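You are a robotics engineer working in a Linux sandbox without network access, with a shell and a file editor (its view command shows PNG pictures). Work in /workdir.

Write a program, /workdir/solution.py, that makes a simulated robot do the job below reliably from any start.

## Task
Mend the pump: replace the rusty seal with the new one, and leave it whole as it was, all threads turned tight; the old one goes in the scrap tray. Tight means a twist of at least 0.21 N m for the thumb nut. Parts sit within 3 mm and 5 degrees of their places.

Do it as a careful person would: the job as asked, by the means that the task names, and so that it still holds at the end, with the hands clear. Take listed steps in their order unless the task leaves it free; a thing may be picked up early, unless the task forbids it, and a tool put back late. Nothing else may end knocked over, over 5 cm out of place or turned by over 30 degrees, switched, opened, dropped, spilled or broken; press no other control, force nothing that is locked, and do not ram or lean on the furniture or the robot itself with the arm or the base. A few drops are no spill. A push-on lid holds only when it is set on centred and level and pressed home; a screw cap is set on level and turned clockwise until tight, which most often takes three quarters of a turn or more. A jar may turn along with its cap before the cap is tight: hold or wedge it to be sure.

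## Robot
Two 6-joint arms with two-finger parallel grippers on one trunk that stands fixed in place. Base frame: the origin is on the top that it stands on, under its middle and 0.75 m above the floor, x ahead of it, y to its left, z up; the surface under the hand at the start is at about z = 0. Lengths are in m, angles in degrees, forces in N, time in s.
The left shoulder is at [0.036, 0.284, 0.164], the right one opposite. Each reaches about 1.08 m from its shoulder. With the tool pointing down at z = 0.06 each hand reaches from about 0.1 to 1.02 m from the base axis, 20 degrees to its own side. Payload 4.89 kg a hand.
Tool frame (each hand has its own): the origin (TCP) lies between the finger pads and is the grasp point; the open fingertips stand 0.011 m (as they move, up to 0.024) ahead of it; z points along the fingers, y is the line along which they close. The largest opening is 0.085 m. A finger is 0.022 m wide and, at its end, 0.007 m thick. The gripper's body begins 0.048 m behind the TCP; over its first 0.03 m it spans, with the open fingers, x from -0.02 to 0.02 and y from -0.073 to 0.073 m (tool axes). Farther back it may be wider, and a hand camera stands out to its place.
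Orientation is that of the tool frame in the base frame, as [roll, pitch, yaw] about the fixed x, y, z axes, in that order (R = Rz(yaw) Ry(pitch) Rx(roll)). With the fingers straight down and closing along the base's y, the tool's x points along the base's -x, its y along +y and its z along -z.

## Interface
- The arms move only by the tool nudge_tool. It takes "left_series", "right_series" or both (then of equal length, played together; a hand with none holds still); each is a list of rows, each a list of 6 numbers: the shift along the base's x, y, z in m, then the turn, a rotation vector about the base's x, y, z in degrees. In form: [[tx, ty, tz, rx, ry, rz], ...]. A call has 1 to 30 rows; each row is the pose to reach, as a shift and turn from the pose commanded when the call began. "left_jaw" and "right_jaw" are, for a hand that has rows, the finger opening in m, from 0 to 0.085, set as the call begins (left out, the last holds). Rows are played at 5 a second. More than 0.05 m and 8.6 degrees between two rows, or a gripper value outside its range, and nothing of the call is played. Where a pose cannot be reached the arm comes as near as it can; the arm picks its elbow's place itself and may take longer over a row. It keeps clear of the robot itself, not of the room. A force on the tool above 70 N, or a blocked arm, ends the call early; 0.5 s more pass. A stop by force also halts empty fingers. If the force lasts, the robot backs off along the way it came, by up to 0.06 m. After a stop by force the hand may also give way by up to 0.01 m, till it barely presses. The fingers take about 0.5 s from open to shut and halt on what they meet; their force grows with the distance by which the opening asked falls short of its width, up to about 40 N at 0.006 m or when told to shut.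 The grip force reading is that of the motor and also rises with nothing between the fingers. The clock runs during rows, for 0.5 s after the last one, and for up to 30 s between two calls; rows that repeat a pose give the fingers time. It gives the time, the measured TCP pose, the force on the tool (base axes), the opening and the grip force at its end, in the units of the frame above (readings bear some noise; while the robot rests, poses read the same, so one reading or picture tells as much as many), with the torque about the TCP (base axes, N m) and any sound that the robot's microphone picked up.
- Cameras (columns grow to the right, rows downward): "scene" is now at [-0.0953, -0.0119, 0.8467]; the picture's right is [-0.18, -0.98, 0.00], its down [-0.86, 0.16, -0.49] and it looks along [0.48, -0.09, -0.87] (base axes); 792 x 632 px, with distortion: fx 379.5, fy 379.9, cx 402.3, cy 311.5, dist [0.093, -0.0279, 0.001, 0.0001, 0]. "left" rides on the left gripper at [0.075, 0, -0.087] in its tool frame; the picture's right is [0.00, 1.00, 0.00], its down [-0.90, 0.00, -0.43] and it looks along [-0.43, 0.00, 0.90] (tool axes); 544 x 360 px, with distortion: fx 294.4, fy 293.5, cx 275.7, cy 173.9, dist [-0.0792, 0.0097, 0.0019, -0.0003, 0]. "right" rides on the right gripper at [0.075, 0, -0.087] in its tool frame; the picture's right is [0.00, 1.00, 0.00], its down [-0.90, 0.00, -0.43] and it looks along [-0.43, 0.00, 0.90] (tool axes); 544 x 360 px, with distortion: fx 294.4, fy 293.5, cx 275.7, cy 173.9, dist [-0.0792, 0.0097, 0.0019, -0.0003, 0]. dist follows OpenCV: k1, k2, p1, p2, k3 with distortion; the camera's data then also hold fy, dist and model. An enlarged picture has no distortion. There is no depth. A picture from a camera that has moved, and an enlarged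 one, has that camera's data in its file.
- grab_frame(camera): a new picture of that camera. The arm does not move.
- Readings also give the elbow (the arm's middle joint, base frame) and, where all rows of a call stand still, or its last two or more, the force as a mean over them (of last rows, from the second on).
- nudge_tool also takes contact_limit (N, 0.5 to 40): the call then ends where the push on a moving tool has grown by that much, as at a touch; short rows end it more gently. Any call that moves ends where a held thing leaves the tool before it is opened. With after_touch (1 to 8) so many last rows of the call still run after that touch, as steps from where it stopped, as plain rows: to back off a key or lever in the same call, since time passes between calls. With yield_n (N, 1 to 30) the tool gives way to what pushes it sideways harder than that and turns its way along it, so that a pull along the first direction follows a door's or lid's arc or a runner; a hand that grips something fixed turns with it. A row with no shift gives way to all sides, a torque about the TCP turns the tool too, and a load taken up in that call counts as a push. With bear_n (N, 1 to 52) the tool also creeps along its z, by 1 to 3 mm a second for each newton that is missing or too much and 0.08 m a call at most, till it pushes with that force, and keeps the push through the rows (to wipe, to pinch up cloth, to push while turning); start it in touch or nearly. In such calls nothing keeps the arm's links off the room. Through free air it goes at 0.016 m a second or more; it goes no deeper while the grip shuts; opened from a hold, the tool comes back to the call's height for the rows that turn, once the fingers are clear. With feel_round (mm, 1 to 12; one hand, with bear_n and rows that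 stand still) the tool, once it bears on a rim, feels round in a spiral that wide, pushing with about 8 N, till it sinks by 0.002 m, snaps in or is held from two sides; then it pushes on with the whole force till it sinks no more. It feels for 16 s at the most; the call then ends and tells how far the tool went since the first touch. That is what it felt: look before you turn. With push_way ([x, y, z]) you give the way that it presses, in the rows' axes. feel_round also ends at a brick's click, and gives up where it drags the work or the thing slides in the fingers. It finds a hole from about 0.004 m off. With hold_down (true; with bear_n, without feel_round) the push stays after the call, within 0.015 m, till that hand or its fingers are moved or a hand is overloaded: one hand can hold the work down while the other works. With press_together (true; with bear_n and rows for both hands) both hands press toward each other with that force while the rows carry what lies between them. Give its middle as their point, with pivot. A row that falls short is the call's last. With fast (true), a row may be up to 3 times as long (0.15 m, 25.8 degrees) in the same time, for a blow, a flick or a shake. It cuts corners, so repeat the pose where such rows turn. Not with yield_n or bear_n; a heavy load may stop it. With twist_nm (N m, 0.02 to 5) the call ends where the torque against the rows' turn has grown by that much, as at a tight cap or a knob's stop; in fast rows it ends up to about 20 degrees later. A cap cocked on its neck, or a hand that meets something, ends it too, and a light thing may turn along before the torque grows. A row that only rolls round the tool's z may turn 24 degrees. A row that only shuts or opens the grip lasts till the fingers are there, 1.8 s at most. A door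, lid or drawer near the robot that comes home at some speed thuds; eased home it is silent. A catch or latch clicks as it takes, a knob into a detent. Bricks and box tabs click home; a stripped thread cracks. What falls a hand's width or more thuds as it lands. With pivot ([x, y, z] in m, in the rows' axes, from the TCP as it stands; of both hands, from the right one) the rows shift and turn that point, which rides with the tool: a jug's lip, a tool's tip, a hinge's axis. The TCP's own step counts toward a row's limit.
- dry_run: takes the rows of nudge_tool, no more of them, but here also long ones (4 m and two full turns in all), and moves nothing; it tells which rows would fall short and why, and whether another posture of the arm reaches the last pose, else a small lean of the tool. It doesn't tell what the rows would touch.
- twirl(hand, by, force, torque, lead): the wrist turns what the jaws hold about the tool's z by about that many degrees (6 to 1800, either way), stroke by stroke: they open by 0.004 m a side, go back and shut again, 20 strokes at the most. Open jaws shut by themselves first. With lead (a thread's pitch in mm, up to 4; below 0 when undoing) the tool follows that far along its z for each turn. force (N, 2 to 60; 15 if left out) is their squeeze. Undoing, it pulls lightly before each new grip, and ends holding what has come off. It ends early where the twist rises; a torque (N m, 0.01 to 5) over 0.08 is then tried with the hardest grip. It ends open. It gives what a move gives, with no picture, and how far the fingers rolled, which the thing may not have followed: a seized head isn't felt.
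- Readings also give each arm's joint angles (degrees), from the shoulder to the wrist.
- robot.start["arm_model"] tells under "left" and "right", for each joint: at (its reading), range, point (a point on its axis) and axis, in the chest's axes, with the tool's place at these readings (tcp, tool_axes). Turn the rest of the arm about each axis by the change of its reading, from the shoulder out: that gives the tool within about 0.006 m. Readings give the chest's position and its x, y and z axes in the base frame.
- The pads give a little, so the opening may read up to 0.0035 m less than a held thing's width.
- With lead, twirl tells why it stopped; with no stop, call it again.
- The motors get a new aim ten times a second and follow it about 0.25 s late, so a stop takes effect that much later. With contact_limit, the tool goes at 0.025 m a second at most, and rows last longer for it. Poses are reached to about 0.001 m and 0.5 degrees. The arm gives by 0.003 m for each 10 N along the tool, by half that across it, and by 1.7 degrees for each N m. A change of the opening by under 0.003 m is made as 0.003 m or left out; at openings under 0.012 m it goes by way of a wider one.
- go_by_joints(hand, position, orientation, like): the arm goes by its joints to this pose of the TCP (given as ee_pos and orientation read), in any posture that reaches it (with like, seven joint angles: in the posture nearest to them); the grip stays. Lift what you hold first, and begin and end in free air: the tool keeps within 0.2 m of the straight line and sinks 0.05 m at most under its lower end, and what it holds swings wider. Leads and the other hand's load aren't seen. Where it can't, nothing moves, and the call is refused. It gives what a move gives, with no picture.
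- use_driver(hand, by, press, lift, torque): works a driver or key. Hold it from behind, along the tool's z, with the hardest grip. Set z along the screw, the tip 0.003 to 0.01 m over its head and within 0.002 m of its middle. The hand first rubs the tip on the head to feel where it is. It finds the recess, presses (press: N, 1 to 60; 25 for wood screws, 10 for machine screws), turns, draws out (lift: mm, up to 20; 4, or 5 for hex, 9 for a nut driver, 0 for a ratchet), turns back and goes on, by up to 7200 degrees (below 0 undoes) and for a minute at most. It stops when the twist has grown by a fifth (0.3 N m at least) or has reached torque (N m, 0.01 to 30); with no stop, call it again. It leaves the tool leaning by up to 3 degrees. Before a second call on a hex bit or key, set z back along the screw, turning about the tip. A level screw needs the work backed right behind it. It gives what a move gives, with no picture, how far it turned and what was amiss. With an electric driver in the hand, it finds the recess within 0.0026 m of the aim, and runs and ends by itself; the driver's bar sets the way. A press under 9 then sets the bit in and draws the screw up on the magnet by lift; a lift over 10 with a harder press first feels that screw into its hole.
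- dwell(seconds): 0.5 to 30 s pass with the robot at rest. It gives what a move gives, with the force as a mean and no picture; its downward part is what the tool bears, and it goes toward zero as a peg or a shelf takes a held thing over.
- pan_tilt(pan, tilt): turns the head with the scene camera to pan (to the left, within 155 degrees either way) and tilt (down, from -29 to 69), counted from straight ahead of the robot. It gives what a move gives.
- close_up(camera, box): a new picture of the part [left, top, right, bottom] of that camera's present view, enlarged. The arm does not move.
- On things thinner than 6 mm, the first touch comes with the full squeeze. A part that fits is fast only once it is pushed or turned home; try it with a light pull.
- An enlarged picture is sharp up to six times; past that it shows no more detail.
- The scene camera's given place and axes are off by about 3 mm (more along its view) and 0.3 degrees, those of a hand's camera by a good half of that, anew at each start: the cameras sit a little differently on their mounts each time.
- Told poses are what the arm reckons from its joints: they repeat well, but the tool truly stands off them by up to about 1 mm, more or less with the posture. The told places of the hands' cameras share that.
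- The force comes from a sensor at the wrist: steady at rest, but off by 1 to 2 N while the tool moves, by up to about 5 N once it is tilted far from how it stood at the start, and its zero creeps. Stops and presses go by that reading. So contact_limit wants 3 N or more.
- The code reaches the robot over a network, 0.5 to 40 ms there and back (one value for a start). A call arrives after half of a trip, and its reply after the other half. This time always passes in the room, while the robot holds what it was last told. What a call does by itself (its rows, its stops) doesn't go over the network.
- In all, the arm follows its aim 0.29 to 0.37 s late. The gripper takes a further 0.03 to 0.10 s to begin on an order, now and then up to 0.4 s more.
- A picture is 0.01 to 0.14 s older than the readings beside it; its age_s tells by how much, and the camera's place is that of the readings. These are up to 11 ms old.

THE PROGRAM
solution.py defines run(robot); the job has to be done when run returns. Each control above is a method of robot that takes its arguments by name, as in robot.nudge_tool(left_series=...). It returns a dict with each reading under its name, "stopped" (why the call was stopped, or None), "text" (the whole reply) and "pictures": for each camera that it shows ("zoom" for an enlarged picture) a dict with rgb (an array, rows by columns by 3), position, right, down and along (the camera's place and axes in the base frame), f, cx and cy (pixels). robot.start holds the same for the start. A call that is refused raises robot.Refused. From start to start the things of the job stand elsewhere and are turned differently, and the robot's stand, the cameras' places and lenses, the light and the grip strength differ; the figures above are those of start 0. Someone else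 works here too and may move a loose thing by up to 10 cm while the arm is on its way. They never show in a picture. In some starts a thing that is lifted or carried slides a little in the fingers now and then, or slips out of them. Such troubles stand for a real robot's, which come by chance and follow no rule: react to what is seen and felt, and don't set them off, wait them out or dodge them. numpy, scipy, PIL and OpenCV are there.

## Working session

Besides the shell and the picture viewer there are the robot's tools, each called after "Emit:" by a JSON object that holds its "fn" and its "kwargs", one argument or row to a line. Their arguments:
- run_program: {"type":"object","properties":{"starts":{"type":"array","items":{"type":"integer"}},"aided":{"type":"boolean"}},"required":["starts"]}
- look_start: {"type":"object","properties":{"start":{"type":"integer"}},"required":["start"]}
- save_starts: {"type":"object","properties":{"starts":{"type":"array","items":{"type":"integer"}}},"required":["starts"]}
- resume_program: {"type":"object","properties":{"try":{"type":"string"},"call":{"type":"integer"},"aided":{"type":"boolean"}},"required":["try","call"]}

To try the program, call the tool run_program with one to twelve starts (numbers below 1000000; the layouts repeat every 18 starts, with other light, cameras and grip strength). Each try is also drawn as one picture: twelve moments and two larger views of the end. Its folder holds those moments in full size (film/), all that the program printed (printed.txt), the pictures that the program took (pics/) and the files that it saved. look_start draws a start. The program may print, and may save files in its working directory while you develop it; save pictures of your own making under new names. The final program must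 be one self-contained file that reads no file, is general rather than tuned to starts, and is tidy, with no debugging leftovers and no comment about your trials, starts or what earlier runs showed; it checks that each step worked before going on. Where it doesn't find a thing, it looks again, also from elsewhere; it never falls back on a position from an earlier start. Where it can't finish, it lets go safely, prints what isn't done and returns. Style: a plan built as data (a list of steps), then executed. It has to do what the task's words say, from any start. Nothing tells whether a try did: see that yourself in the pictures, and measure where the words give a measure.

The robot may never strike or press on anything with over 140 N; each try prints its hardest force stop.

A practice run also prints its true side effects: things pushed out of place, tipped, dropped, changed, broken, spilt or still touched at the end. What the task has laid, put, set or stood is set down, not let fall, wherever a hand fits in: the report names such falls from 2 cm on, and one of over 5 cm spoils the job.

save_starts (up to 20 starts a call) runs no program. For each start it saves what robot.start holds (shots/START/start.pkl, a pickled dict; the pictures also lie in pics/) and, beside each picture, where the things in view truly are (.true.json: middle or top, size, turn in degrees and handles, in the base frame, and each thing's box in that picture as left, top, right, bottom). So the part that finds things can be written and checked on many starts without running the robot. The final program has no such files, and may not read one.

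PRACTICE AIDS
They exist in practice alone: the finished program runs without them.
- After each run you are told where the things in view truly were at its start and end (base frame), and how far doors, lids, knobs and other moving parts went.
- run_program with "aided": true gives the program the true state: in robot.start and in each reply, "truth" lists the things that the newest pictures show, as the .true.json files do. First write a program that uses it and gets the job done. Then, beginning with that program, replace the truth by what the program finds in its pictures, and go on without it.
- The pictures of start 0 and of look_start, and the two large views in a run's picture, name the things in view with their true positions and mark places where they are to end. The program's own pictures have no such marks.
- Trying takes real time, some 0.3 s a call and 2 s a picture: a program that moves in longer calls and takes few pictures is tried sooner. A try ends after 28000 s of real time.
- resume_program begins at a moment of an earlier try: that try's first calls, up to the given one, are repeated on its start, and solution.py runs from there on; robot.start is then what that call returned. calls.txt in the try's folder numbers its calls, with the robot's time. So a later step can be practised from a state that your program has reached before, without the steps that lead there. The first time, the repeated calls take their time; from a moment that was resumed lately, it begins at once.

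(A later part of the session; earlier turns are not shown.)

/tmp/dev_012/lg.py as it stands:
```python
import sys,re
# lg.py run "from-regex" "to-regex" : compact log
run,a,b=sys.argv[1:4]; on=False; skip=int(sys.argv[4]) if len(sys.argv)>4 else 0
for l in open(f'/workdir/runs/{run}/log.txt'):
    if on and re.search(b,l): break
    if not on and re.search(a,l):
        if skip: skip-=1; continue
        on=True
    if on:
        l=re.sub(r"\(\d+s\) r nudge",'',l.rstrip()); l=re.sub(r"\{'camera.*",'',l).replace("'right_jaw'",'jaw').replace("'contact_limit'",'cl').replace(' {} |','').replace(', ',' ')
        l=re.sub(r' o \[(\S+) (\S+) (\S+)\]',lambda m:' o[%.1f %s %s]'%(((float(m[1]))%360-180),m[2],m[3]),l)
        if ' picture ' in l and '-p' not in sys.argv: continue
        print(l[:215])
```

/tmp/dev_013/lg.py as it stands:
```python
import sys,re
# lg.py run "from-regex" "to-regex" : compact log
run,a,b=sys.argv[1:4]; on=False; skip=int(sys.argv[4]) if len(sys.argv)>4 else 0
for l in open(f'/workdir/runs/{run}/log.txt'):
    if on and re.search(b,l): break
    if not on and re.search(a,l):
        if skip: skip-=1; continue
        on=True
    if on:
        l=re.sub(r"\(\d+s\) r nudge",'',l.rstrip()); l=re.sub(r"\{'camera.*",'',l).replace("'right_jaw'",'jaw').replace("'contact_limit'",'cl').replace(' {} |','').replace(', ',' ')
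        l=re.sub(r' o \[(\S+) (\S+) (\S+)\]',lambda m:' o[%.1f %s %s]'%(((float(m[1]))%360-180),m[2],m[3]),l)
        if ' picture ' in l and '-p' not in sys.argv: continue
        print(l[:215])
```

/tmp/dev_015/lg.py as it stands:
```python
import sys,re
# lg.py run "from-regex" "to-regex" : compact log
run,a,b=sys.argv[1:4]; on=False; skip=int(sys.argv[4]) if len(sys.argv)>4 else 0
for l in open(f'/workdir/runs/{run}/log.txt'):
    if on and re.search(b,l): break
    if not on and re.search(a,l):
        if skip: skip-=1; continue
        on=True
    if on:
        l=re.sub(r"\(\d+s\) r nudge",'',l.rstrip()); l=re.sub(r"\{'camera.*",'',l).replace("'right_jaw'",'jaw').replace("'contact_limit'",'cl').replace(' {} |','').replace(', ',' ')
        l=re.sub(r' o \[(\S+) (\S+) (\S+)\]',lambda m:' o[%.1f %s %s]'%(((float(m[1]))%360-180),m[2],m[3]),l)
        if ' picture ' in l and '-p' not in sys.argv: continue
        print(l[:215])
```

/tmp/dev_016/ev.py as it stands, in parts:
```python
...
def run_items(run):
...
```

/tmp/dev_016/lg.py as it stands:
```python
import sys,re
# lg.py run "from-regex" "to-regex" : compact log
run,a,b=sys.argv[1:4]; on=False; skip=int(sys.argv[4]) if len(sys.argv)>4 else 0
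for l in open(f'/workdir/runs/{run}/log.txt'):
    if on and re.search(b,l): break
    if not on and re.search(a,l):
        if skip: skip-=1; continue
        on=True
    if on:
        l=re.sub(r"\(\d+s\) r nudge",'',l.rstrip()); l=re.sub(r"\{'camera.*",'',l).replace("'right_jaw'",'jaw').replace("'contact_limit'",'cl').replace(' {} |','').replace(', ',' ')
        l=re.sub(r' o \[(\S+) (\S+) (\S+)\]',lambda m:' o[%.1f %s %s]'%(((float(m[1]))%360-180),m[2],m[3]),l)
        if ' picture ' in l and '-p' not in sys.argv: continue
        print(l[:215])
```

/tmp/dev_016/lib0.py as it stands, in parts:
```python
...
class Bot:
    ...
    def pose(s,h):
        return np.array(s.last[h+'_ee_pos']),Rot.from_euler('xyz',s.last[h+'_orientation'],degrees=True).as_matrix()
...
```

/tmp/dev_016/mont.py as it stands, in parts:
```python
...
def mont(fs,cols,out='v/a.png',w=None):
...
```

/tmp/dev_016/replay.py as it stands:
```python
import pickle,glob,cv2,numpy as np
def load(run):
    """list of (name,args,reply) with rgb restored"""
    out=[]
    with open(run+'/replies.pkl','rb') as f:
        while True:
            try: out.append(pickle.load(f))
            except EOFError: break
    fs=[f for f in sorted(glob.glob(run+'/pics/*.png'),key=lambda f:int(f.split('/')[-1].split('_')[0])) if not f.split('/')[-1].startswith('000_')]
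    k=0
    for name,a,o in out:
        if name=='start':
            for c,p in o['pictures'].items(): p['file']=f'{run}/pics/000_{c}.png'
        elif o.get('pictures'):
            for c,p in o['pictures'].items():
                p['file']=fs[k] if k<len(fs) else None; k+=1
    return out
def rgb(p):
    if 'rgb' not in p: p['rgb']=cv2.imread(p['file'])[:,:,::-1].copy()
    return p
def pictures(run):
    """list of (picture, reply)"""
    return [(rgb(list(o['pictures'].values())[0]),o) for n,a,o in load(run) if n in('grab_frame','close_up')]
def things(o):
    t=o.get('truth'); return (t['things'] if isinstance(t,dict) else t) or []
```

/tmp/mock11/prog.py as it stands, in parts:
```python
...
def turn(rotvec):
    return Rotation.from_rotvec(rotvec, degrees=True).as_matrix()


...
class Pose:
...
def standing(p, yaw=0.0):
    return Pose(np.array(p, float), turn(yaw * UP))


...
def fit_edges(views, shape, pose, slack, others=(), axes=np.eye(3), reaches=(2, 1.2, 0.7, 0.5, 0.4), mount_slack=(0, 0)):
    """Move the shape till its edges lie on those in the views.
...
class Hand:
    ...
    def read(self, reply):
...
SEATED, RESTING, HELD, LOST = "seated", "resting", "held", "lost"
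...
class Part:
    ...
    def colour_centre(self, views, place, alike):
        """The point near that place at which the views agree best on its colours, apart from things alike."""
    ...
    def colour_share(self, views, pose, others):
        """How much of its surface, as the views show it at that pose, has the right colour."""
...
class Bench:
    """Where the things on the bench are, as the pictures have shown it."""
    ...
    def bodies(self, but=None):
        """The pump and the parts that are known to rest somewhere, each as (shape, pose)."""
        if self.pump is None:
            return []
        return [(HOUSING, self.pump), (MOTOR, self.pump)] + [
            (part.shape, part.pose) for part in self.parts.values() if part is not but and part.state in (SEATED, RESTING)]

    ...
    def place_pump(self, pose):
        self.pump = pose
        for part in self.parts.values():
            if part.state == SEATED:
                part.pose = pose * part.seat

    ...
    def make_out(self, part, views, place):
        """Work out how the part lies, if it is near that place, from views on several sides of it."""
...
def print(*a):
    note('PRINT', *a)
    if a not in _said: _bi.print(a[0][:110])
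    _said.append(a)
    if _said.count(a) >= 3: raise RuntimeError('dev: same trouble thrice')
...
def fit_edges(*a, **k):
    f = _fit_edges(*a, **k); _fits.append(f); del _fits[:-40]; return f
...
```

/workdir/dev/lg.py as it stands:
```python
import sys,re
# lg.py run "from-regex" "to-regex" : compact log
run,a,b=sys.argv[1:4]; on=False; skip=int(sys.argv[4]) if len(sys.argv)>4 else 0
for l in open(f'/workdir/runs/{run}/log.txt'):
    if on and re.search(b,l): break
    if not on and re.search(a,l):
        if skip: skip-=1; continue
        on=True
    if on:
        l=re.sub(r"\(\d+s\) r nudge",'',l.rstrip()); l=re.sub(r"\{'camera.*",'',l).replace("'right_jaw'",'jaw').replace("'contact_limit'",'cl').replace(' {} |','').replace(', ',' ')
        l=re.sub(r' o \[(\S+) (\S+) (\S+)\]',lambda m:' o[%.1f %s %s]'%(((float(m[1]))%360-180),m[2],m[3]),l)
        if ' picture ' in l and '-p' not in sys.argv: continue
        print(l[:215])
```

```bash
cd /workdir; ls runs/017_start410 | head; grep -n "picture" runs/017_start410/log.txt | sed -n '1,400p' | awk -F: '$1>300 && $1<348 || $1>860 && $1<920' | cut -c1-90; cat dev/vis.py
```

```text
calls.txt
film
film.png
log.txt
pics
printed.txt
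replies.pkl
solution.py
302:  #317 picture 53 grab_frame {'camera': 'right'}
304:  #321 picture 54 grab_frame {'camera': 'right'}
310:  #328 picture 55 close_up {'camera': 'right', 'box': [60, 7, 492, 292]}
313:  #333 picture 56 close_up {'camera': 'right', 'box': [60, 7, 491, 292]}
317:  #339 picture 57 close_up {'camera': 'right', 'box': [60, 7, 492, 292]}
323:  #345 picture 58 close_up {'camera': 'right', 'box': [117, 29, 434, 240]}
326:  #347 picture 59 close_up {'camera': 'right', 'box': [68, 26, 482, 300]}
329:  #349 picture 60 close_up {'camera': 'right', 'box': [21, 22, 530, 360]}
332:  #351 picture 61 close_up {'camera': 'right', 'box': [20, 22, 530, 360]}
340:  #358 picture 62 close_up {'camera': 'right', 'box': [16, 18, 533, 360]}
346:  #363 picture 63 close_up {'camera': 'right', 'box': [86, 29, 464, 278]}
865:  #872 picture 168 close_up {'camera': 'right', 'box': [117, 30, 435, 240]}
868:  #874 picture 169 close_up {'camera': 'right', 'box': [68, 27, 482, 300]}
871:  #876 picture 170 close_up {'camera': 'right', 'box': [19, 21, 531, 360]}
874:  #878 picture 171 close_up {'camera': 'right', 'box': [19, 21, 531, 360]}
882:  #885 picture 172 close_up {'camera': 'right', 'box': [16, 18, 533, 360]}
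891:  #892 picture 173 close_up {'camera': 'right', 'box': [16, 18, 533, 360]}
901:  #900 picture 174 close_up {'camera': 'right', 'box': [16, 18, 533, 360]}
912:  #911 picture 175 close_up {'camera': 'right', 'box': [78, 47, 473, 308]}
914:  #915 picture 176 close_up {'camera': 'right', 'box': [77, 47, 473, 309]}
import sys; sys.path.insert(0,'/workdir/dev')
from replay import *; from mont import mont
import json
exec(open('/workdir/dev/p1_geom.py').read()); exec(open('/workdir/dev/p2_vision.py').read())
NOM=Pose(np.array([0.075,0,-0.087]),np.array([[0,1,0],[-0.9022,0,-0.4313],[-0.4313,0,0.9022]]).T)
I=Pose(np.zeros(3))
def mkview(p,gap=0.085,mount=I):
    v=View(p,NOM,mount,gap); v.raw=p['rgb']; return v
def views_of(run,mount=I):
    out=[]; gap=0.085
    for n,a,o in load(run):
        if 'right_finger_gap' in o: gap=o['right_finger_gap']
        if n in('grab_frame','close_up'):
            p=list(o['pictures'].values())[0]
            if p['file'] is None: break
            v=mkview(rgb(p),gap,mount); v.things=things(o); out.append(v)
    return out
def file_view(f,gap,mount=I):
    p=json.load(open(f[:-4]+'.json')); p['file']=f; return mkview(rgb(p),gap,mount)
def overlay(v,bodies,scale=2,others=(),mask=False):
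    im=cv2.resize(v.raw[:,:,::-1],None,fx=scale,fy=scale,interpolation=cv2.INTER_CUBIC)
    if mask:
        uu,vv=np.meshgrid(np.arange(0,544,4.),np.arange(0,360,4.)); d=np.stack([(uu-v.middle[0])/v.focal[0],(vv-v.middle[1])/v.focal[1],np.ones_like(uu)],-1)
        P=v.camera.apply(d.reshape(-1,3)*0.3)
        for u in v.project(P[~v.shows(P)]): cv2.circle(im,tuple(((u+0.5)*scale).astype(int).tolist()),1,(255,0,255),-1)
    for shape,pose in bodies:
        P,N=visible_edges(v,shape,pose,others)
        for u in v.project(P): cv2.circle(im,tuple((((u+0.5)*scale-0.5)*16).astype(int).tolist()),16,(0,255,0),-1,cv2.LINE_AA,4)
    return im
def three(*row,yaw=0.):
    return [(*(62*heading(a+yaw)[:2]),*row) for a in (0.,120.,240.)]
def circle_fit(items,shape,k,which,top,reach=0.001,free=(1,1),others=()):
    """items: (view,pose); fit radius/height of one circle of ring(s) k; returns r,z (mm), mean distinctness"""
    ks=np.atleast_1d(k); r=shape[ks[0],2 if which=='o' else 3]; z=shape[ks[0],5 if top else 4]; r0,z0=r,z
    for it in range(3):
        A,b,w=[],[],[]
        for v,pose in items:
          for k in ks:
            out=heading(np.linspace(0,360,90,endpoint=False)); c=at_height(shape[k],0)
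            seen=in_sight(v,pose.apply(c+r0*out+z0*UP),[(shape,pose),*others])
            P=pose.apply(c+r*out+z*UP)[seen]; o=out[seen]@pose.R.T
            if len(P)<3: continue
            N=unit(np.cross(unit(P-v.camera.p),np.cross(UP,o))); off,d=edge_offsets(v,P,N,reach)
            A.append(np.c_[(N*o).sum(1)*free[0],N[:,2]*free[1]]); b.append(off); w.append(d)
        if not A: return None
        A,b,w=np.vstack(A),np.concatenate(b),np.concatenate(w); x=np.zeros(2)
        for _ in range(6):
            ww=w/(1+((b-A@x)/0.0003)**2); x=np.linalg.solve(A.T@(A*ww[:,None])+0.05*np.eye(2),A.T@(ww*b))
        r+=x[0]; z+=x[1]
    return round(r*1000,2),round(z*1000,2),round(float(w.mean()),2),round(float(np.median(np.abs(b-A@x)))*1000,2),len(b)
def all_truth(run):
    T={}
    for n,a,o in load(run):
        for x in things(o): T.setdefault(x['name'],x)
    lay=int(run.split('start')[-1])%18
    for f in glob.glob(f'/workdir/shots/{lay}/pics/*.true.json'):
        t=json.load(open(f))
        for x in (t['things'] if isinstance(t,dict) else t): T.setdefault(x['name'],x)
    return T
```

```bash
cd /workdir; cat > /tmp/a.py <<'E'
exec(open('/workdir/dev/ev.py').read())
view,items=run_items('017_start410')
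mont([view(k).raw[:,:,::-1].copy() for k in (56,168,171,172,175,176)],3)
E
python /tmp/a.py
```

```text
(no output)
```

View /workdir/v/a.png

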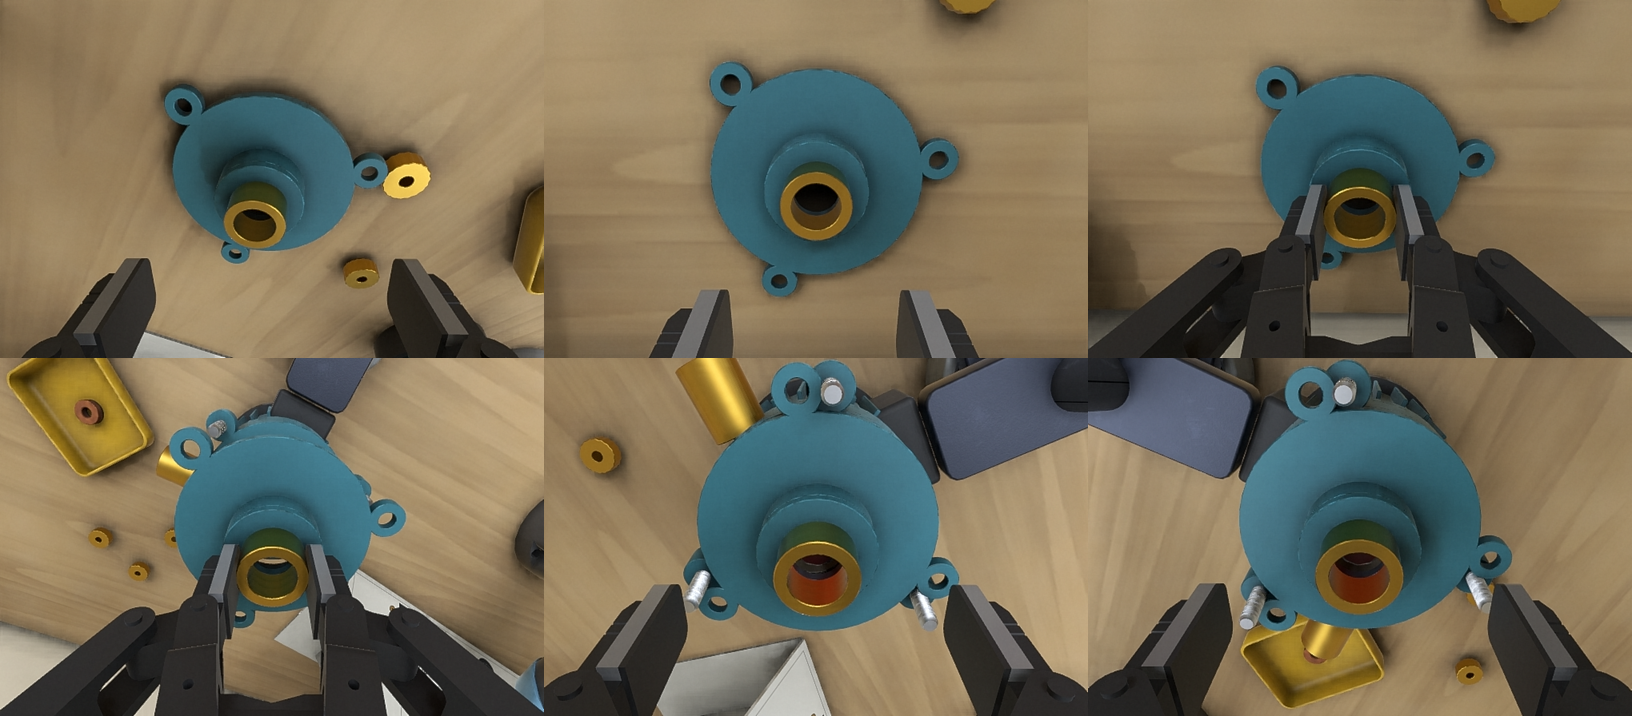

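```bash
cd /workdir; python dev/lg.py 017_start407 "INJECT drop new seal" "SKIP" | grep -v "^  #" | cut -c1-170 | head -40;  grep -n "picture\|INJECT drop new" runs/017_start407/log.txt | grep -A14 "INJECT drop new" | cut -c1-90; python dev/lg.py 017_start404 "INJECT drop rusty seal" "SKIP" | grep -v "^  #" | cut -c1-170 | head -30;  grep -n "picture\|INJECT drop rusty" runs/017_start404/log.txt | grep -A14 "INJECT drop rusty" | cut -c1-90
```

```text
INJECT drop new seal [180.1 44.8 231.4]
PRINT fit the new seal: the new seal slipped out of the fingers
   pump True [146.0 50.7] yaw 0.01 share 0.67 worst 0.67 n 1910 views 2
STEP fit the new seal
   sightings new seal [[163.5 44.2 134.0] [169.5 44.2 168.0] [76.5 44.2 134.0]]
   chose [125.9 44.2 237.4] yaw 180 lean 20 dry 163
   chose [182.3 11.6 237.4] yaw -60 lean 20 dry 166
   chose [194.3 65.8 237.4] yaw 35 lean 20 dry 169
   confirm new seal False [163.5 43.9 131.7] tilt 138.4 yaw -127.2 share 0.33 n 298 col 0.42 TRUE [0.163 0.044 0.131] tilt 180 yaw 101.0
   chose [131.9 44.2 271.4] yaw 180 lean 20 dry 172
   chose [188.3 11.6 271.4] yaw -60 lean 20 dry 175
   chose [200.3 65.8 271.4] yaw 35 lean 20 dry 178
   confirm new seal False [157.2 49.2 145.9] tilt 127.7 yaw -2.9 share 0.26 n 381 col 0.14 TRUE [0.163 0.044 0.131] tilt 180 yaw 101.0
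   chose [76.5 44.2 244.0] yaw 180 lean 0 dry 181
   chose [95.3 11.6 237.4] yaw -60 lean 20 dry 184
   chose [107.3 65.8 237.4] yaw 35 lean 20 dry 187
   confirm new seal False [74.5 39.3 131.4] tilt 113.8 yaw -162.5 share 0.23 n 338 col 0.00 TRUE [0.163 0.044 0.131] tilt 180 yaw 101.0
   sightings new seal [[97.5 -18.8 134.0] [112.5 -18.8 168.0] [53.5 -17.5 10.0]]
   chose [97.5 -18.8 244.0] yaw 180 lean 0 dry 198
   chose [116.3 -51.4 237.4] yaw -60 lean 20 dry 201
   chose [128.3 2.8 237.4] yaw 35 lean 20 dry 204
   confirm new seal False [114.3 4.8 141.8] tilt 61.8 yaw 12.0 share 0.45 n 172 col 0.00 TRUE [0.163 0.044 0.131] tilt 180 yaw 101.0
   chose [112.5 -18.8 278.0] yaw 180 lean 0 dry 207
   chose [131.3 -51.4 271.4] yaw -60 lean 20 dry 210
   chose [143.3 2.8 271.4] yaw 35 lean 20 dry 213
   confirm new seal False [120.9 3.1 171.2] tilt 88.7 yaw 31.9 share 0.24 n 388 col 0.00 TRUE [0.163 0.044 0.131] tilt 180 yaw 101.0
   chose [97.5 -17.5 174.2] yaw 180 lean 15 dry 216
   chose [82.6 -67.9 169.7] yaw -60 lean 20 dry 219
   chose [101.1 15.8 169.7] yaw 35 lean 20 dry 222
   confirm new seal False [78.1 -3.5 1.3] tilt 14.7 yaw -1.2 share 0.10 n 312 col 0.00 TRUE [0.163 0.044 0.131] tilt 180 yaw 101.0
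   sightings new seal [[166.5 68.2 186.0] [82.5 65.2 168.0] [131.5 390.5 10.0]]
   chose [128.9 68.2 289.4] yaw 180 lean 20 dry 233
   chose [185.3 35.6 289.4] yaw -60 lean 20 dry 236
   chose [197.3 89.8 289.4] yaw 35 lean 20 dry 239
   confirm new seal False [182.1 61.8 176.4] tilt 60.2 yaw -19.2 share 0.23 n 412 col 0.02 TRUE [0.163 0.044 0.131] tilt 180 yaw 101.0
   chose [82.5 65.2 278.0] yaw 180 lean 0 dry 242
   chose [101.3 32.6 271.4] yaw -60 lean 20 dry 245
   chose [113.3 86.8 271.4] yaw 35 lean 20 dry 248
   confirm new seal False [102.4 55.6 176.7] tilt 106.6 yaw 84.8 share 0.20 n 422 col 0.00 TRUE [0.163 0.044 0.131] tilt 180 yaw 101.0
  dry (row 29: the arm would meet the other arm; short by 0.011 m and 0.0 degrees; no clear posture reaches the last pose from here; it does with the tool t
550:INJECT drop new seal [180.1, 44.8, 231.4]
557:  #570 picture 107 close_up {'camera': 'right', 'box': [109, 45, 441, 265]}
559:  #574 picture 108 close_up {'camera': 'right', 'box': [109, 45, 441, 265]}
564:  #579 picture 109 grab_frame {'camera': 'right'}
566:  #583 picture 110 grab_frame {'camera': 'right'}
568:  #587 picture 111 grab_frame {'camera': 'right'}
570:  #591 picture 112 grab_frame {'camera': 'right'}
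576:  #598 picture 113 close_up {'camera': 'right', 'box': [185, 91, 365, 210]}
579:  #603 picture 114 close_up {'camera': 'right', 'box': [185, 90, 366, 210]}
582:  #608 picture 115 close_up {'camera': 'right', 'box': [184, 90, 365, 210]}
588:  #615 picture 116 close_up {'camera': 'right', 'box': [184, 90, 365, 210]}
591:  #620 picture 117 close_up {'camera': 'right', 'box': [185, 91, 366, 211]}
594:  #625 picture 118 close_up {'camera': 'right', 'box': [186, 90, 367, 209]}
600:  #632 picture 119 close_up {'camera': 'right', 'box': [184, 90, 364, 210]}
605:  #639 picture 120 close_up {'camera': 'right', 'box': [184, 91, 366, 210]}
INJECT drop rusty seal [197.7 63.4 225.6]
PRINT put the rusty seal in the scrap tray: the rusty seal slipped out of the fingers
   pump True [194.9 100.1] yaw -0.00 share 0.58 worst 0.58 n 1972 views 2
STEP put the rusty seal in the scrap tray
   tray True ([206.0 -230.0 0.0] 88.0)
   sightings rusty seal [[-63.5 222.5 10.0] [200.4 81.6 134.0] [-60.5 150.5 10.0]]
   chose [-63.5 222.5 120.0] yaw 180 lean 0 dry 180
   chose [-63.5 222.5 120.0] yaw -60 lean 0 dry 183
   chose [-63.5 222.5 120.0] yaw 60 lean 0 dry 186
   confirm rusty seal False [-82.0 224.7 18.7] tilt 105.6 yaw -166.9 share 0.30 n 495 col 0.68 TRUE [0.202 0.081 0.131] tilt 180 yaw 97.0
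   chose [162.7 81.6 237.4] yaw 180 lean 20 dry 189
   chose [219.2 49.0 237.4] yaw -60 lean 20 dry 192
   chose [231.2 103.2 237.4] yaw 35 lean 20 dry 195
   confirm rusty seal False [201.7 82.3 131.0] tilt 136.9 yaw 80.1 share 0.34 n 310 col 0.34 TRUE [0.202 0.081 0.131] tilt 180 yaw 97.0
   chose [-84.7 179.3 113.4] yaw 130 lean 20 dry 198
   chose [-74.7 175.2 116.3] yaw -60 lean 15 dry 201
   chose [-41.7 183.1 113.4] yaw 60 lean 20 dry 204
   confirm rusty seal False [-77.2 153.9 20.2] tilt 116.1 yaw 173.7 share 0.16 n 465 col 0.96 TRUE [0.202 0.081 0.131] tilt 180 yaw 97.0
   sightings rusty seal [[203.4 72.6 168.0] [-141.5 48.5 10.0] [-60.5 -53.5 10.0]]
   SLOW sightings 8
   chose [165.7 72.6 271.4] yaw 180 lean 20 dry 215
   chose [222.2 40.0 271.4] yaw -60 lean 20 dry 218
   chose [234.2 94.2 271.4] yaw 35 lean 20 dry 221
   confirm rusty seal False [181.1 81.5 158.2] tilt 123.4 yaw 175.0 share 0.26 n 413 col 0.00 TRUE [0.202 0.081 0.131] tilt 180 yaw 97.0
  dry (row 14: the arm would meet the robot's body; short by 0.01 m and 4.0 degrees; another posture of the arm reaches the last pose)
  dry (row 15: the arm would meet the robot's body; short by 0.015 m and 6.0 degrees; another posture of the arm reaches the last pose)
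  dry (row 15: the arm would meet the robot's body; short by 0.011 m and 4.0 degrees; another posture of the arm reaches the last pose)
  dry (row 15: the arm would meet the robot's body; short by 0.012 m and 4.0 degrees; another posture of the arm reaches the last pose)
  dry (row 15: the arm would meet the robot's body; short by 0.007 m and 2.0 degrees; another posture of the arm reaches the last pose)
   chose [-132.3 -57.1 301.3] yaw -85 lean 20 dry 229
553:INJECT drop rusty seal [197.7, 63.4, 225.6]
560:  #578 picture 110 close_up {'camera': 'right', 'box': [109, 45, 440, 264]}
562:  #582 picture 111 close_up {'camera': 'right', 'box': [109, 46, 441, 265]}
567:  #587 picture 112 grab_frame {'camera': 'right'}
569:  #591 picture 113 grab_frame {'camera': 'right'}
571:  #595 picture 114 grab_frame {'camera': 'right'}
574:  #599 picture 115 grab_frame {'camera': 'right'}
576:  #603 picture 116 grab_frame {'camera': 'right'}
578:  #607 picture 117 grab_frame {'camera': 'right'}
580:  #611 picture 118 grab_frame {'camera': 'right'}
585:  #617 picture 119 close_up {'camera': 'right', 'box': [185, 90, 366, 210]}
588:  #622 picture 120 close_up {'camera': 'right', 'box': [184, 90, 365, 210]}
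591:  #627 picture 121 close_up {'camera': 'right', 'box': [183, 89, 365, 209]}
598:  #635 picture 122 close_up {'camera': 'right', 'box': [184, 90, 365, 210]}
601:  #640 picture 123 close_up {'camera': 'right', 'box': [184, 89, 366, 209]}Exception ignored on flushing sys.stdout:
BrokenPipeError: [Errno 32] Broken pipe
```

```bash
cd /workdir; cat > /tmp/a.py <<'E'
exec(open('/workdir/dev/ev.py').read())
view,items=run_items('017_start407')
a=[view(k).raw[:,:,::-1].copy() for k in (113,114,115)]
view,items=run_items('017_start404')
mont(a+[view(k).raw[:,:,::-1].copy() for k in (122,123,124)],3)
E
python /tmp/a.py
```

```text
(no output)
```

View /workdir/v/a.png

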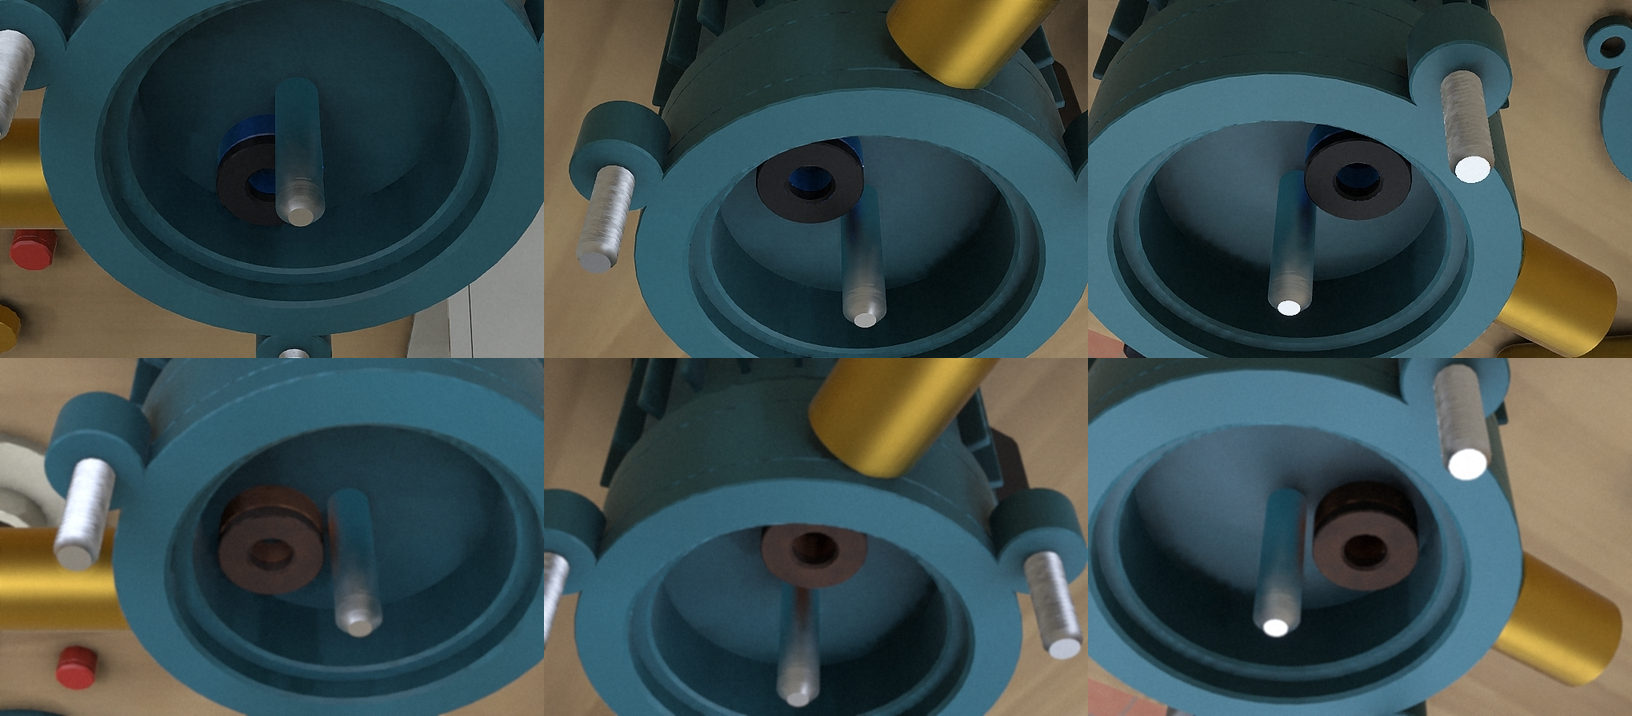

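```bash
cd /workdir; ls dev/t1[0-4].py; head -c 1500 dev/t12.py; echo ----; head -c 1800 dev/t13.py; cat > /tmp/a.py <<'E'
exec(open('/workdir/dev/ev.py').read())
import time
for run,ks,name,pump,place,true in (('017_start407',(113,114,115),'new seal',(0.146,0.0507),(0.1635,0.0442,0.134),(0.1635,0.0442)),('017_start404',(122,123,124),'rusty seal',(0.1949,0.1001),(0.2004,0.0816,0.134),(0.202,0.081))):
    view,items=run_items(run); vs=[view(k) for k in ks]
    b=Bench(); b.place_pump(standing([*pump,0])); b.tray=standing([0.2,-0.23,0],90)
    for p in b.parts.values(): p.state=LOST
    q=b.parts[name]; others=b.bodies(but=q)
    print('centre',q.colour_centre(vs,np.array(place),[]))
    f=fit_edges(vs,q.shape,Pose(np.array([*true,0.137]),turn([180,0,0])),(0.003,)*3+(10.,)*3,others,reaches=np.geomspace(2.8,0.5,8))
    print(f.pose.p,f.pose.tilt,f.share,f.counts,q.colour_share(vs,f.pose,others))
    t=time.time(); print(b.make_out(q,vs,np.array(place)),time.time()-t)
E
python /tmp/a.py
```

```text
dev/t10.py
dev/t11.py
dev/t12.py
dev/t13.py
dev/t14.py
import sys; sys.path.insert(0,'/workdir/dev')
exec(open('/workdir/dev/ev.py').read())
import glob
for r in sorted(sum((glob.glob(f'/workdir/runs/{a}_*') for a in sys.argv[1:]),[])):
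    try: view,items=run_items(r.split('/')[-1]); V=[view(k) for k in (1,2,3,4)]
    except Exception as e: print(r,e); continue
    ch=Chart(V,BENCH_BOUNDS,0.004); bare=ch.bare()
    wall=ch.cells[bare.sum(1)*ch.step>0.25,0,0].max()
    white=ch.layer('white',0.045); b=bare.astype(np.float32)
    pose,score=ch.best([(white,patch(-0.006,0.006,-0.06,0.06),1),(white,patch(0.03,0.07,-0.08,0.08),-1),(1-b,patch(-0.06,-0.025,-0.08,0.08),-1)],np.arange(-30.,31,3),np.abs(ch.cells[...,0]-(wall-0.14))<0.07)
    print(r[-12:],int(r.split('start')[1])%18,'wall %.3f'%wall,pose.p.round(3)[:2],round(pose.yaw),round(score,2))
----
import sys; sys.path.insert(0,'/workdir/dev')
exec(open('/workdir/dev/ev.py').read())
import glob,collections
P=make_parts(); rows=[]
for r in sorted(sum((glob.glob(f'/workdir/runs/{a}_*') for a in ('015','013')),[])):
    view,items=run_items(r.split('/')[-1]); V=[view(k) for k in (1,2,3,4)]
    ch=Chart(V,BENCH_BOUNDS,0.004)
    us=[np.median(v.sample(v.tints,ch.cells)[v.shows(ch.cells)&(np.abs(ch.cells[...,0]-0.3)<0.25)],0) for v in V]
    row={'bench':np.median(us,0)}; acc=collections.defaultdict(list)
    for k,l in items:
        m=re.match(r'   confirm (.*?) True (\[.*?\]) tilt (\S+) yaw (\S+) share (\S+) n (\d+)',l)
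        if m and float(m[3])<2 and k>12:
            n=re.sub(r' \d','',m[1])
            if len(acc[n])>=4: continue
            q=P[m[1]]; pose=standing(np.array(eval(m[2]))/1000,float(m[4])); v=view(k)
            x,y,R,b,lo,hi=q.shape[0 if n in('diffuser','cover','impeller','shaft cap') else 1]
            pts=pose.apply((0.7*R+0.3*b)*heading(np.arange(0,360,10.))+hi*UP); s=in_sight(v,pts,[(q.shape,pose)])
            if s.sum()>5: acc[n].append(np.median(v.sample(v.tints,pts[None])[0][s],0))
    for n in acc:
        if acc[n]: row[n]=np.median(acc[n],0)
    rows.append(row); print(r[-3:],np.ptp(us,axis=0)[:2].round(2),' '.join('%s %.2f %.2f'%(k[:4],*v[:2]) for k,v in sorted(row.items())))
for n in rows[0]:
    A=np.array([np.r_[r[n][:2],r['bench'][:2]] for r in rows if n in r])
    print(n,A[:,:2].mean(0).round(2),'sd',A[:,:2].std(0).round(3),'sd after',(A[:,:2]-A[:,2:]).std(0).round(3))
centre [0.15521879 0.04045918 0.12584118]
[0.16414521 0.044305   0.13736954] 179.46651962850277 0.8170206037593936 [108, 110, 122] 0.688003126578236
False 3.74692702293396
centre [0.19406014 0.08610155 0.12696581]
[0.20150062 0.08098909 0.13724885] 179.72152154189135 0.8025874647450236 [161, 86, 159] 0.18276543055025837
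False 3.625887393951416
```

```bash
cd /workdir; cp -r dev /tmp/dev_017; grep -h -B1 "slipped out" runs/01[1-7]*/log.txt | grep -v INJECT | grep "^  #" | grep -v "{'right_jaw': 0.0}" | sed -e 's/.*gap \([0-9.-]*\) \([0-9.]*\).*q6 [-0-9.]*/\1 \2/' | cut -c1-70 | sort | uniq -c | sort -k2 | head -50; cat dev/mock.py
```

```text
      1 0.0 16.5 STOP stopped in row 10 (right hand): the held thing left the 
      1 0.0 19.9 STOP stopped in row 7 (right hand): the held thing left the t
      1 0.0 20.4 STOP stopped in row 5 (right hand): the held thing left the t
      1 0.0 22.1 STOP stopped in row 5 (right hand): the held thing left the t
      1 0.0 22.6 STOP stopped in row 10 (right hand): the held thing left the 
      1 0.0 23.4 STOP stopped in row 11 (right hand): the held thing left the 
      1 0.0 24.1 STOP stopped in row 10 (right hand): the held thing left the 
      1 0.0 24.3 STOP stopped in row 10 (right hand): the held thing left the 
      1 0.0 24.8 STOP stopped in row 13 (right hand): the held thing left the 
      1 0.0 25.0 STOP stopped in row 8 (right hand): the held thing left the t
      1 0.0 25.6 STOP stopped in row 10 (right hand): the held thing left the 
      1 0.0 25.9 STOP stopped in row 8 (right hand): the held thing left the t
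      1 0.0 26.0 STOP stopped in row 4 (right hand): the held thing left the t
      1 0.0 28.3 STOP stopped in row 10 (right hand): the held thing left the 
      1 0.0 29.3 STOP stopped in row 9 (right hand): the held thing left the t
      1 0.0 30.3 STOP stopped in row 4 (right hand): the held thing left the t
      1 0.0 31.0 STOP stopped in row 7 (right hand): the held thing left the t
      1 0.0 31.3 STOP stopped in row 11 (right hand): the held thing left the 
      1 0.0 31.7 STOP stopped in row 10 (right hand): the held thing left the 
      1 0.0 32.1 STOP stopped in row 7 (right hand): the held thing left the t
      1 0.0 32.3 STOP stopped in row 11 (right hand): the held thing left the 
      1 0.0 32.5 STOP stopped in row 8 (right hand): the held thing left the t
      1 0.0 32.6 STOP stopped in row 7 (right hand): the held thing left the t
      1 0.0 32.8 STOP stopped in row 9 (right hand): the held thing left the t
      1 0.0 33.2 STOP stopped in row 7 (right hand): the held thing left the t
      1 0.0 34.0 STOP stopped in row 8 (right hand): the held thing left the t
      1 0.0 34.5 STOP stopped in row 10 (right hand): the held thing left the 
      1 0.0 35.2 STOP stopped in row 9 (right hand): the held thing left the t
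      1 0.0 35.3 STOP stopped in row 5 (right hand): the held thing left the t
      1 0.0 36.6 STOP stopped in row 20 (right hand): the held thing left the 
      1 0.0 37.3 STOP stopped in row 10 (right hand): the held thing left the 
"""toy stand-in for the robot: painter's renderer + kinematic contacts. usage: mock.py layout [drop=name:pose ...]"""
import sys,os,pickle,json,glob,time
W='/workdir/'; sys.path.insert(0,W+'dev')
src=''.join(open(W+'dev/'+n+'.py').read() for n in ('p1_geom','p2_vision','p3_hand','p4_bench','p5_job','harness','trace')+(('inject',) if os.environ.get('INJ') else ()))
lay=int(sys.argv[1]); opts=sys.argv[2:]; out=f'/tmp/mock{lay}'; os.makedirs(out,exist_ok=True); os.chdir(out)
for f in glob.glob('*'): os.remove(f)
open('prog.py','w').write(src); exec(compile(src,'prog.py','exec'))
rng=np.random.default_rng(lay+len(opts))
RGB=dict(teal=(55,105,120),blue=(55,95,180),brass=(170,130,40),red=(180,55,50),rust=(135,85,62),white=(215,207,188),dark=(40,40,42),wood=(165,138,103),floor=(175,115,95),paper=(190,190,190),steel=(170,170,175))
LAY={0:(.145,.1,.155,-.23,0,.097,-.118,.357,.308,-88),2:(.195,.1,.167,-.083,-124,.088,.171,.422,.36,-94),3:(.195,.15,.06,-.15,10,.344,.208,.5,.313,-89),5:(.195,.1,.19,-.11,30,.031,-.206,.467,.293,-88),
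 11:(.145,.05,.003,-.227,40,.385,.012,.374,.328,-91),14:(.145,0,.16,-.19,60,-.002,-.194,.4,.27,-100),16:(.195,.05,.2,-.26,90,.072,.093,.423,.216,-92),4:(.195,.1,.21,-.23,90,.258,-.096,.466,.287,-71)}[lay%18]
def ring_quads(shape,cols,n=36):
    Q,C=[],[]; o=heading(np.linspace(0,360,n+1))
    for (x,y,r,b,lo,hi),c in zip(shape,cols):
        prof=[(r,z) for z in np.linspace(lo,hi,int((hi-lo)/0.008)+2)]+[(q,hi) for q in np.linspace(r,b,int((r-b)/0.008)+2)[1:]]+([(b,z) for z in np.linspace(hi,lo,int((hi-lo)/0.008)+2)[1:]] if b else [(0,lo)])+[(q,lo) for q in np.linspace(b,r,int((r-b)/0.008)+2)[1:]]
        for (r0,z0),(r1,z1) in zip(prof,prof[1:]):
            if r0==r1==0: continue
            A,B=r0*o+(x,y,z0),r1*o+(x,y,z1); Q.append(np.stack([A[:-1],A[1:],B[1:],B[:-1]],1)); C+=[RGB[c]]*n
    return np.concatenate(Q),np.array(C,float)
def box_quads(lo,hi,c,step=0.015):
    Q=[]; lo,hi=np.array(lo,float),np.array(hi,float)
    for k in range(3):
        i,j=(k+1)%3,(k+2)%3; a=np.linspace(lo[i],hi[i],int((hi[i]-lo[i])/step)+2); b=np.linspace(lo[j],hi[j],int((hi[j]-lo[j])/step)+2)
        for s,v in((-1,lo[k]),(1,hi[k])):
            for a0,a1 in zip(a,a[1:]):
                for b0,b1 in zip(b,b[1:]):
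                    q=np.zeros((4,3)); q[:,k]=v; q[:,i]=(a0,a1,a1,a0); q[:,j]=(b0,b0,b1,b1); Q.append(q[::s])
    return np.array(Q),np.array([RGB[c]]*len(Q),float)
class Mock:
    class Refused(Exception): pass
    def __init__(s):
        st=pickle.load(open(W+'shots/0/start.pkl','rb')); s.start=dict(st); s.t=0; s.npic=0
        s.aim={h:Hand(s,h).pose for h in('left','right')}; s.pose=dict(s.aim); s.gap=0.085; s.F=np.zeros(3); s.T=np.zeros(3)
        p=st['pictures']['right']; s.p=p; s.seat=s.pose['right'].inverse()*View(p,Pose(np.zeros(3)),Pose(np.zeros(3)),0).camera
        s.mount=Pose(rng.normal(0,0.001,3),turn(rng.normal(0,0.1,3)))
        s.pump=standing([LAY[0],LAY[1],0]); s.tray=standing([LAY[2],LAY[3],0],LAY[4]); s.leaf=standing([LAY[7],LAY[8],0],LAY[9]+90)*standing([-0.0965,-0.21,0])
        s.parts=make_parts(); s.held=None; s.lifts={}
        for q in s.parts.values():
            q.pose=s.pump*q.seat; q.quads=ring_quads(q.shape,q.colours); q.fast='nut' in q.name or 'cap' in q.name; q.turned=0
        s.parts['new seal'].pose=standing([LAY[5],LAY[6],0])
        s.static=[(ring_quads(np.vstack([HOUSING,MOTOR]),['teal','teal','steel']+['teal']*3+['steel']*3+['teal']*2),s.pump),(box_quads((0,-.087,.12),(.035,-.054,.15),'brass'),s.pump),(box_quads((-.12,-.027,0),(.07,.027,.118),'dark'),standing([0,0,0])),(box_quads((0,0,0),(.32,.42,.002),'paper',.04),s.leaf*Pose(np.zeros(3),turn([0,-55,0])))]
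        s.static+=[(box_quads(a,b,'brass'),s.tray) for a,b in(((-.06,-.05,0),(-.057,.05,.028)),((.057,-.05,0),(.06,.05,.028)),((-.06,-.05,0),(.06,-.047,.028)),((-.06,.047,0),(.06,.05,.028)))]
        s.ground=[(box_quads((-1,-1.2,-.76),(1,1.2,-.75),'floor',.2),standing([0,0,0])),(box_quads((LAY[0]+.45,-1.2,-.7),(LAY[0]+.46,1.2,.3),'paper',.1),standing([0,0,0])),(box_quads((-.06,-.6,-.02),(LAY[0]+.45,.9,0),'wood',.05),standing([0,0,0])),(box_quads((-.06,-.05,0),(.06,.05,.004),'brass'),s.tray)]
        s.events=dict(o.split('=') for o in opts)
    def render(s,f,cx,cy,dist):
        told=s.pose['right']*s.seat; pic=dict(position=told.p.round(4),right=told.R[:,0],down=told.R[:,1],along=told.R[:,2],f=f,cx=cx,cy=cy,dist=dist,rgb=np.zeros((4,4,3)))
        v=View(pic,s.seat,s.mount,0); im=np.full((720,1088,3),120,np.uint8); tip=tip_reach(s.gap); g=s.gap/2
        fingers=[(box_quads((-.011,a,tip-.045),(.011,a+.008,tip),'dark',.008),s.pose['right']) for a in(g,-g-.008)]
        for group in [[x] for x in s.ground]+[s.static+[(q.quads,q.pose) for q in s.parts.values()]+fingers]:
            Q=np.concatenate([P.apply(q) for (q,c),P in group]); C=np.concatenate([c for (q,c),P in group])
            N=unit(np.cross(Q[:,2]-Q[:,0],Q[:,3]-Q[:,1])); M=Q.mean(1); L=(Q-v.camera.p)@v.camera.R
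            uv=v.project(Q); ok=(((v.camera.p-M)*N).sum(1)>0)&(L[...,2]>0.01).all(1)&(uv.max(1)>0).all(1)&(uv.min(1)<(544,360)).all(1)
            C=(C*((0.72+0.28*N[:,2]+0.05*N[:,0])*(1+0.8*np.clip(M[:,2],0,1)))[:,None]).clip(0,255); uv=((uv*2+0.5)*16).round().astype(np.int32)
            for k in sorted(np.nonzero(ok)[0],key=(-np.linalg.norm(M-v.camera.p,axis=1)).__getitem__): cv2.fillConvexPoly(im,uv[k],C[k].tolist(),8,4)
        pic['rgb']=(cv2.resize(im,(544,360),interpolation=cv2.INTER_AREA)+rng.normal(0,2,(360,544,3))).clip(0,255).astype(np.uint8)
        s.npic+=1; cv2.imwrite('%03d.png'%s.npic,pic['rgb'][:,:,::-1]); return pic
    def truth(s): return [dict(name='thumb nut' if 'nut' in q.name else _NAMES.get(q.name,q.name),centre=q.pose.apply(q.height/2*UP).round(4).tolist(),tilt=round(q.pose.tilt),yaw=round(q.pose.yaw)) for q in s.parts.values()]
    def grab_frame(s,camera): return dict(pictures={camera:s.render(s.p['f'],s.p['cx'],s.p['cy'],s.p['dist'])},truth=s.truth())
    def close_up(s,camera,box):
        assert 0<=box[0]<box[2]<=544 and 0<=box[1]<box[3]<=360,box
        k=360/(box[3]-box[1]); return dict(pictures={'zoom':s.render(s.p['f']*k,(s.p['cx']-box[0])*k,(s.p['cy']-box[1])*k,np.zeros(5))},truth=s.truth())
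    def dry_run(s,right_series): assert len(right_series)<=30; return {}
    def support(s,q,pose):
        if gap_xy(pose.p,s.pump.p)<0.08 and pose.p[2]>0.1:
            if 'nut' in q.name: return 0.1685 if min(gap_xy(pose.p,x) for x in s.pump.apply(STUDS))<0.001 else 0.1785
            return q.seat.p[2] if gap_xy(pose.p,s.pump.p)<(0.0012 if q.symmetry else 0.002) else 0.17
        return 0.004 if (np.abs(s.tray.inverse().apply(pose.p)[:2])<(.055,.045)).all() else 0.0
    def rest(s,q,tilt=None):
        a=q.pose.R[:,2]; t=q.pose.tilt if tilt is None else tilt; h=unit(at_height(a,0)) if tilt is None else heading(rng.uniform(0,360))
        c=q.centre; R=swing(a,UP if t<50 else h if t<130 else -UP)@q.pose.R; q.pose=Pose(c-R@q.middle,R); q.pose=q.pose.shifted((s.support(q,q.pose)-q.lowest(q.pose))*UP)
    def nudge_tool(s,left_series=None,right_series=None,right_jaw=None,contact_limit=None,twist_nm=None,bear_n=None,feel_round=None):
        h='left' if left_series else 'right'; rows=np.array(left_series or right_series); assert 1<=len(rows)<=30; a0=s.aim[h]; prev=a0; stop=None
        for r in rows:
            P=Pose(a0.p+r[:3],turn(r[3:])@a0.R); d=turn_between(prev.R,P.R)
            assert np.linalg.norm(P.p-prev.p)<=0.05 and (np.linalg.norm(d)<=8.6 or np.linalg.norm(d)<=24 and np.linalg.norm(np.cross(d,P.R[:,2]))<0.1),(r,d); prev=P
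        if right_jaw is not None:
            T=s.pose['right']
            if right_jaw>0.01:
                if s.held:
                    q,s.held=s.held,None
                    if not q.fast:
                        z=q.lowest(q.pose); s.rest(q)
                        if z-q.lowest(q.pose)>0.01: note('MOCK fall',z-q.lowest(q.pose))
                s.gap=right_jaw
            elif not s.held:
                s.gap=0
                for q in s.parts.values():
                    l=T.inverse().apply(q.pose.apply(q.shape[q.handle,4:].mean()*UP))
                    if abs(l[0])<0.01 and abs(l[1])<0.007 and 0.012<l[2]<0.027:
                        if not q.fast: q.pose=q.pose.shifted(-l[1]*T.R[:,1])
                        s.held,s.gap,s.grip=q,q.width,T.inverse()*q.pose; s.z0=T.p[2]; s.lifts[q.name]=s.lifts.get(q.name,0)+(not q.fast or 'cap' in q.name)
        for r in rows:
            s.t+=0.2; P=Pose(a0.p+r[:3],turn(r[3:])@a0.R); roll=turn_between(s.aim[h].R,P.R)@P.R[:,2]; s.aim[h]=s.pose[h]=P; q=s.held; s.F=np.zeros(3); s.T=np.zeros(3)
            if h=='left': continue
            assert abs(ArmShape(s.start,h).roll(P))<175
            for q2 in s.parts.values():
                if q2 is not q and 'move:'+q2.name in s.events and q2.pose.p[2]<0.01 and not q and np.linalg.norm(P.p-q2.pose.p)<0.14 and s.t>100: q2.pose=q2.pose.shifted(0.09*heading(float(s.events.pop('move:'+q2.name)))); note('MOCK moved')
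            c=s.parts['shaft cap']
            if not q and s.gap==0 and gap_xy(P.p,c.pose.p)<0.004 and P.p[2]-0.024<c.pose.p[2]+c.height-0.011: c.fast=True; stop="the commanded pose now lies on the row's line"; s.aim[h]=s.pose[h]=P.shifted(0.011*UP); note('MOCK snap'); break
            if not q: continue
            new=P*s.grip
            if 'nut' in q.name and abs(roll)>9 and abs(new.p[2]-0.165)<0.006:
                if not q.fast and roll>0: q.fast,q.turned=True,2160
                if q.fast:
                    q.turned-=roll; q.pose=standing(at_height(q.pose.p,0.161+max(q.turned,0)/360*PITCH)); q.fast=q.turned<=2160
                    if q.turned<-25 and twist_nm: stop='the torque grew'; s.T[2]=-.4; break
                    continue
            if q.fast:
                s.F[2]=(q.pose.p[2]-new.p[2])/0.0003
                if 'cap' in q.name and s.F[2]<-20: q.fast=False
                else: s.pose[h]=P.shifted((q.pose.p[2]-new.p[2])*UP); continue
            dip=max(s.support(q,new)-q.lowest(new),s.support(q,new)*(new.p[2]<0.1)-(P.apply([[x,0,tip_reach(s.gap)] for x in(-.011,.011)])[:,2].min()),0); s.F[2]=dip/0.0003; s.pose[h]=P.shifted(dip*UP); q.pose=s.pose[h]*s.grip
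            if 'cap' in q.name and s.F[2]>25 and new.p[2]>0.1: q.fast=True
            if contact_limit and s.F[2]>contact_limit: stop="the commanded pose now lies on the row's line"; s.aim[h]=s.pose[h]; s.F[2]=1; break
            k=f'{q.name}:{s.lifts[q.name]}'
            if 'slide:'+k in s.events and P.p[2]>s.z0+0.06: s.grip=s.grip.shifted(np.array(eval(s.events.pop('slide:'+k)))/1000); note('MOCK slide')
            if 'drop:'+k in s.events and P.p[2]>s.z0+0.06:
                x,y,z,t=eval(s.events.pop('drop:'+k)); q.pose=standing([x,y,z]); s.rest(q,t)
                if z: q.pose=q.pose.shifted((z-q.lowest(q.pose))*UP)
                s.held=None; s.gap=0; stop='the held thing left the tool'; note('MOCK drop',q.pose.p); break
        o=dict(s.start,time=s.t,stopped=stop,text='',pictures={}); s.t+=0.5
        for g in('left','right'):
            o[g+'_ee_pos']=s.pose[g].p.round(4).tolist(); o[g+'_orientation']=Rotation.from_matrix(s.pose[g].R).as_euler('xyz',degrees=True).round(1).tolist()
        o.update(right_ft_force=s.F.round(1).tolist(),right_ft_torque=s.T.tolist(),right_finger_gap=round(s.gap,4)); return o
m=Mock(); t0=time.time(); run(m)
_bi.print('sim %.0f s, real %.0f s, %d pictures'%(m.t,time.time()-t0,m.npic),'unused',m.events)
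_bi.print(' | '.join('%s %s %s'%(q.name,_mm((m.pump*q.seat).inverse().apply(q.pose.p)),q.fast) for q in m.parts.values()))
```

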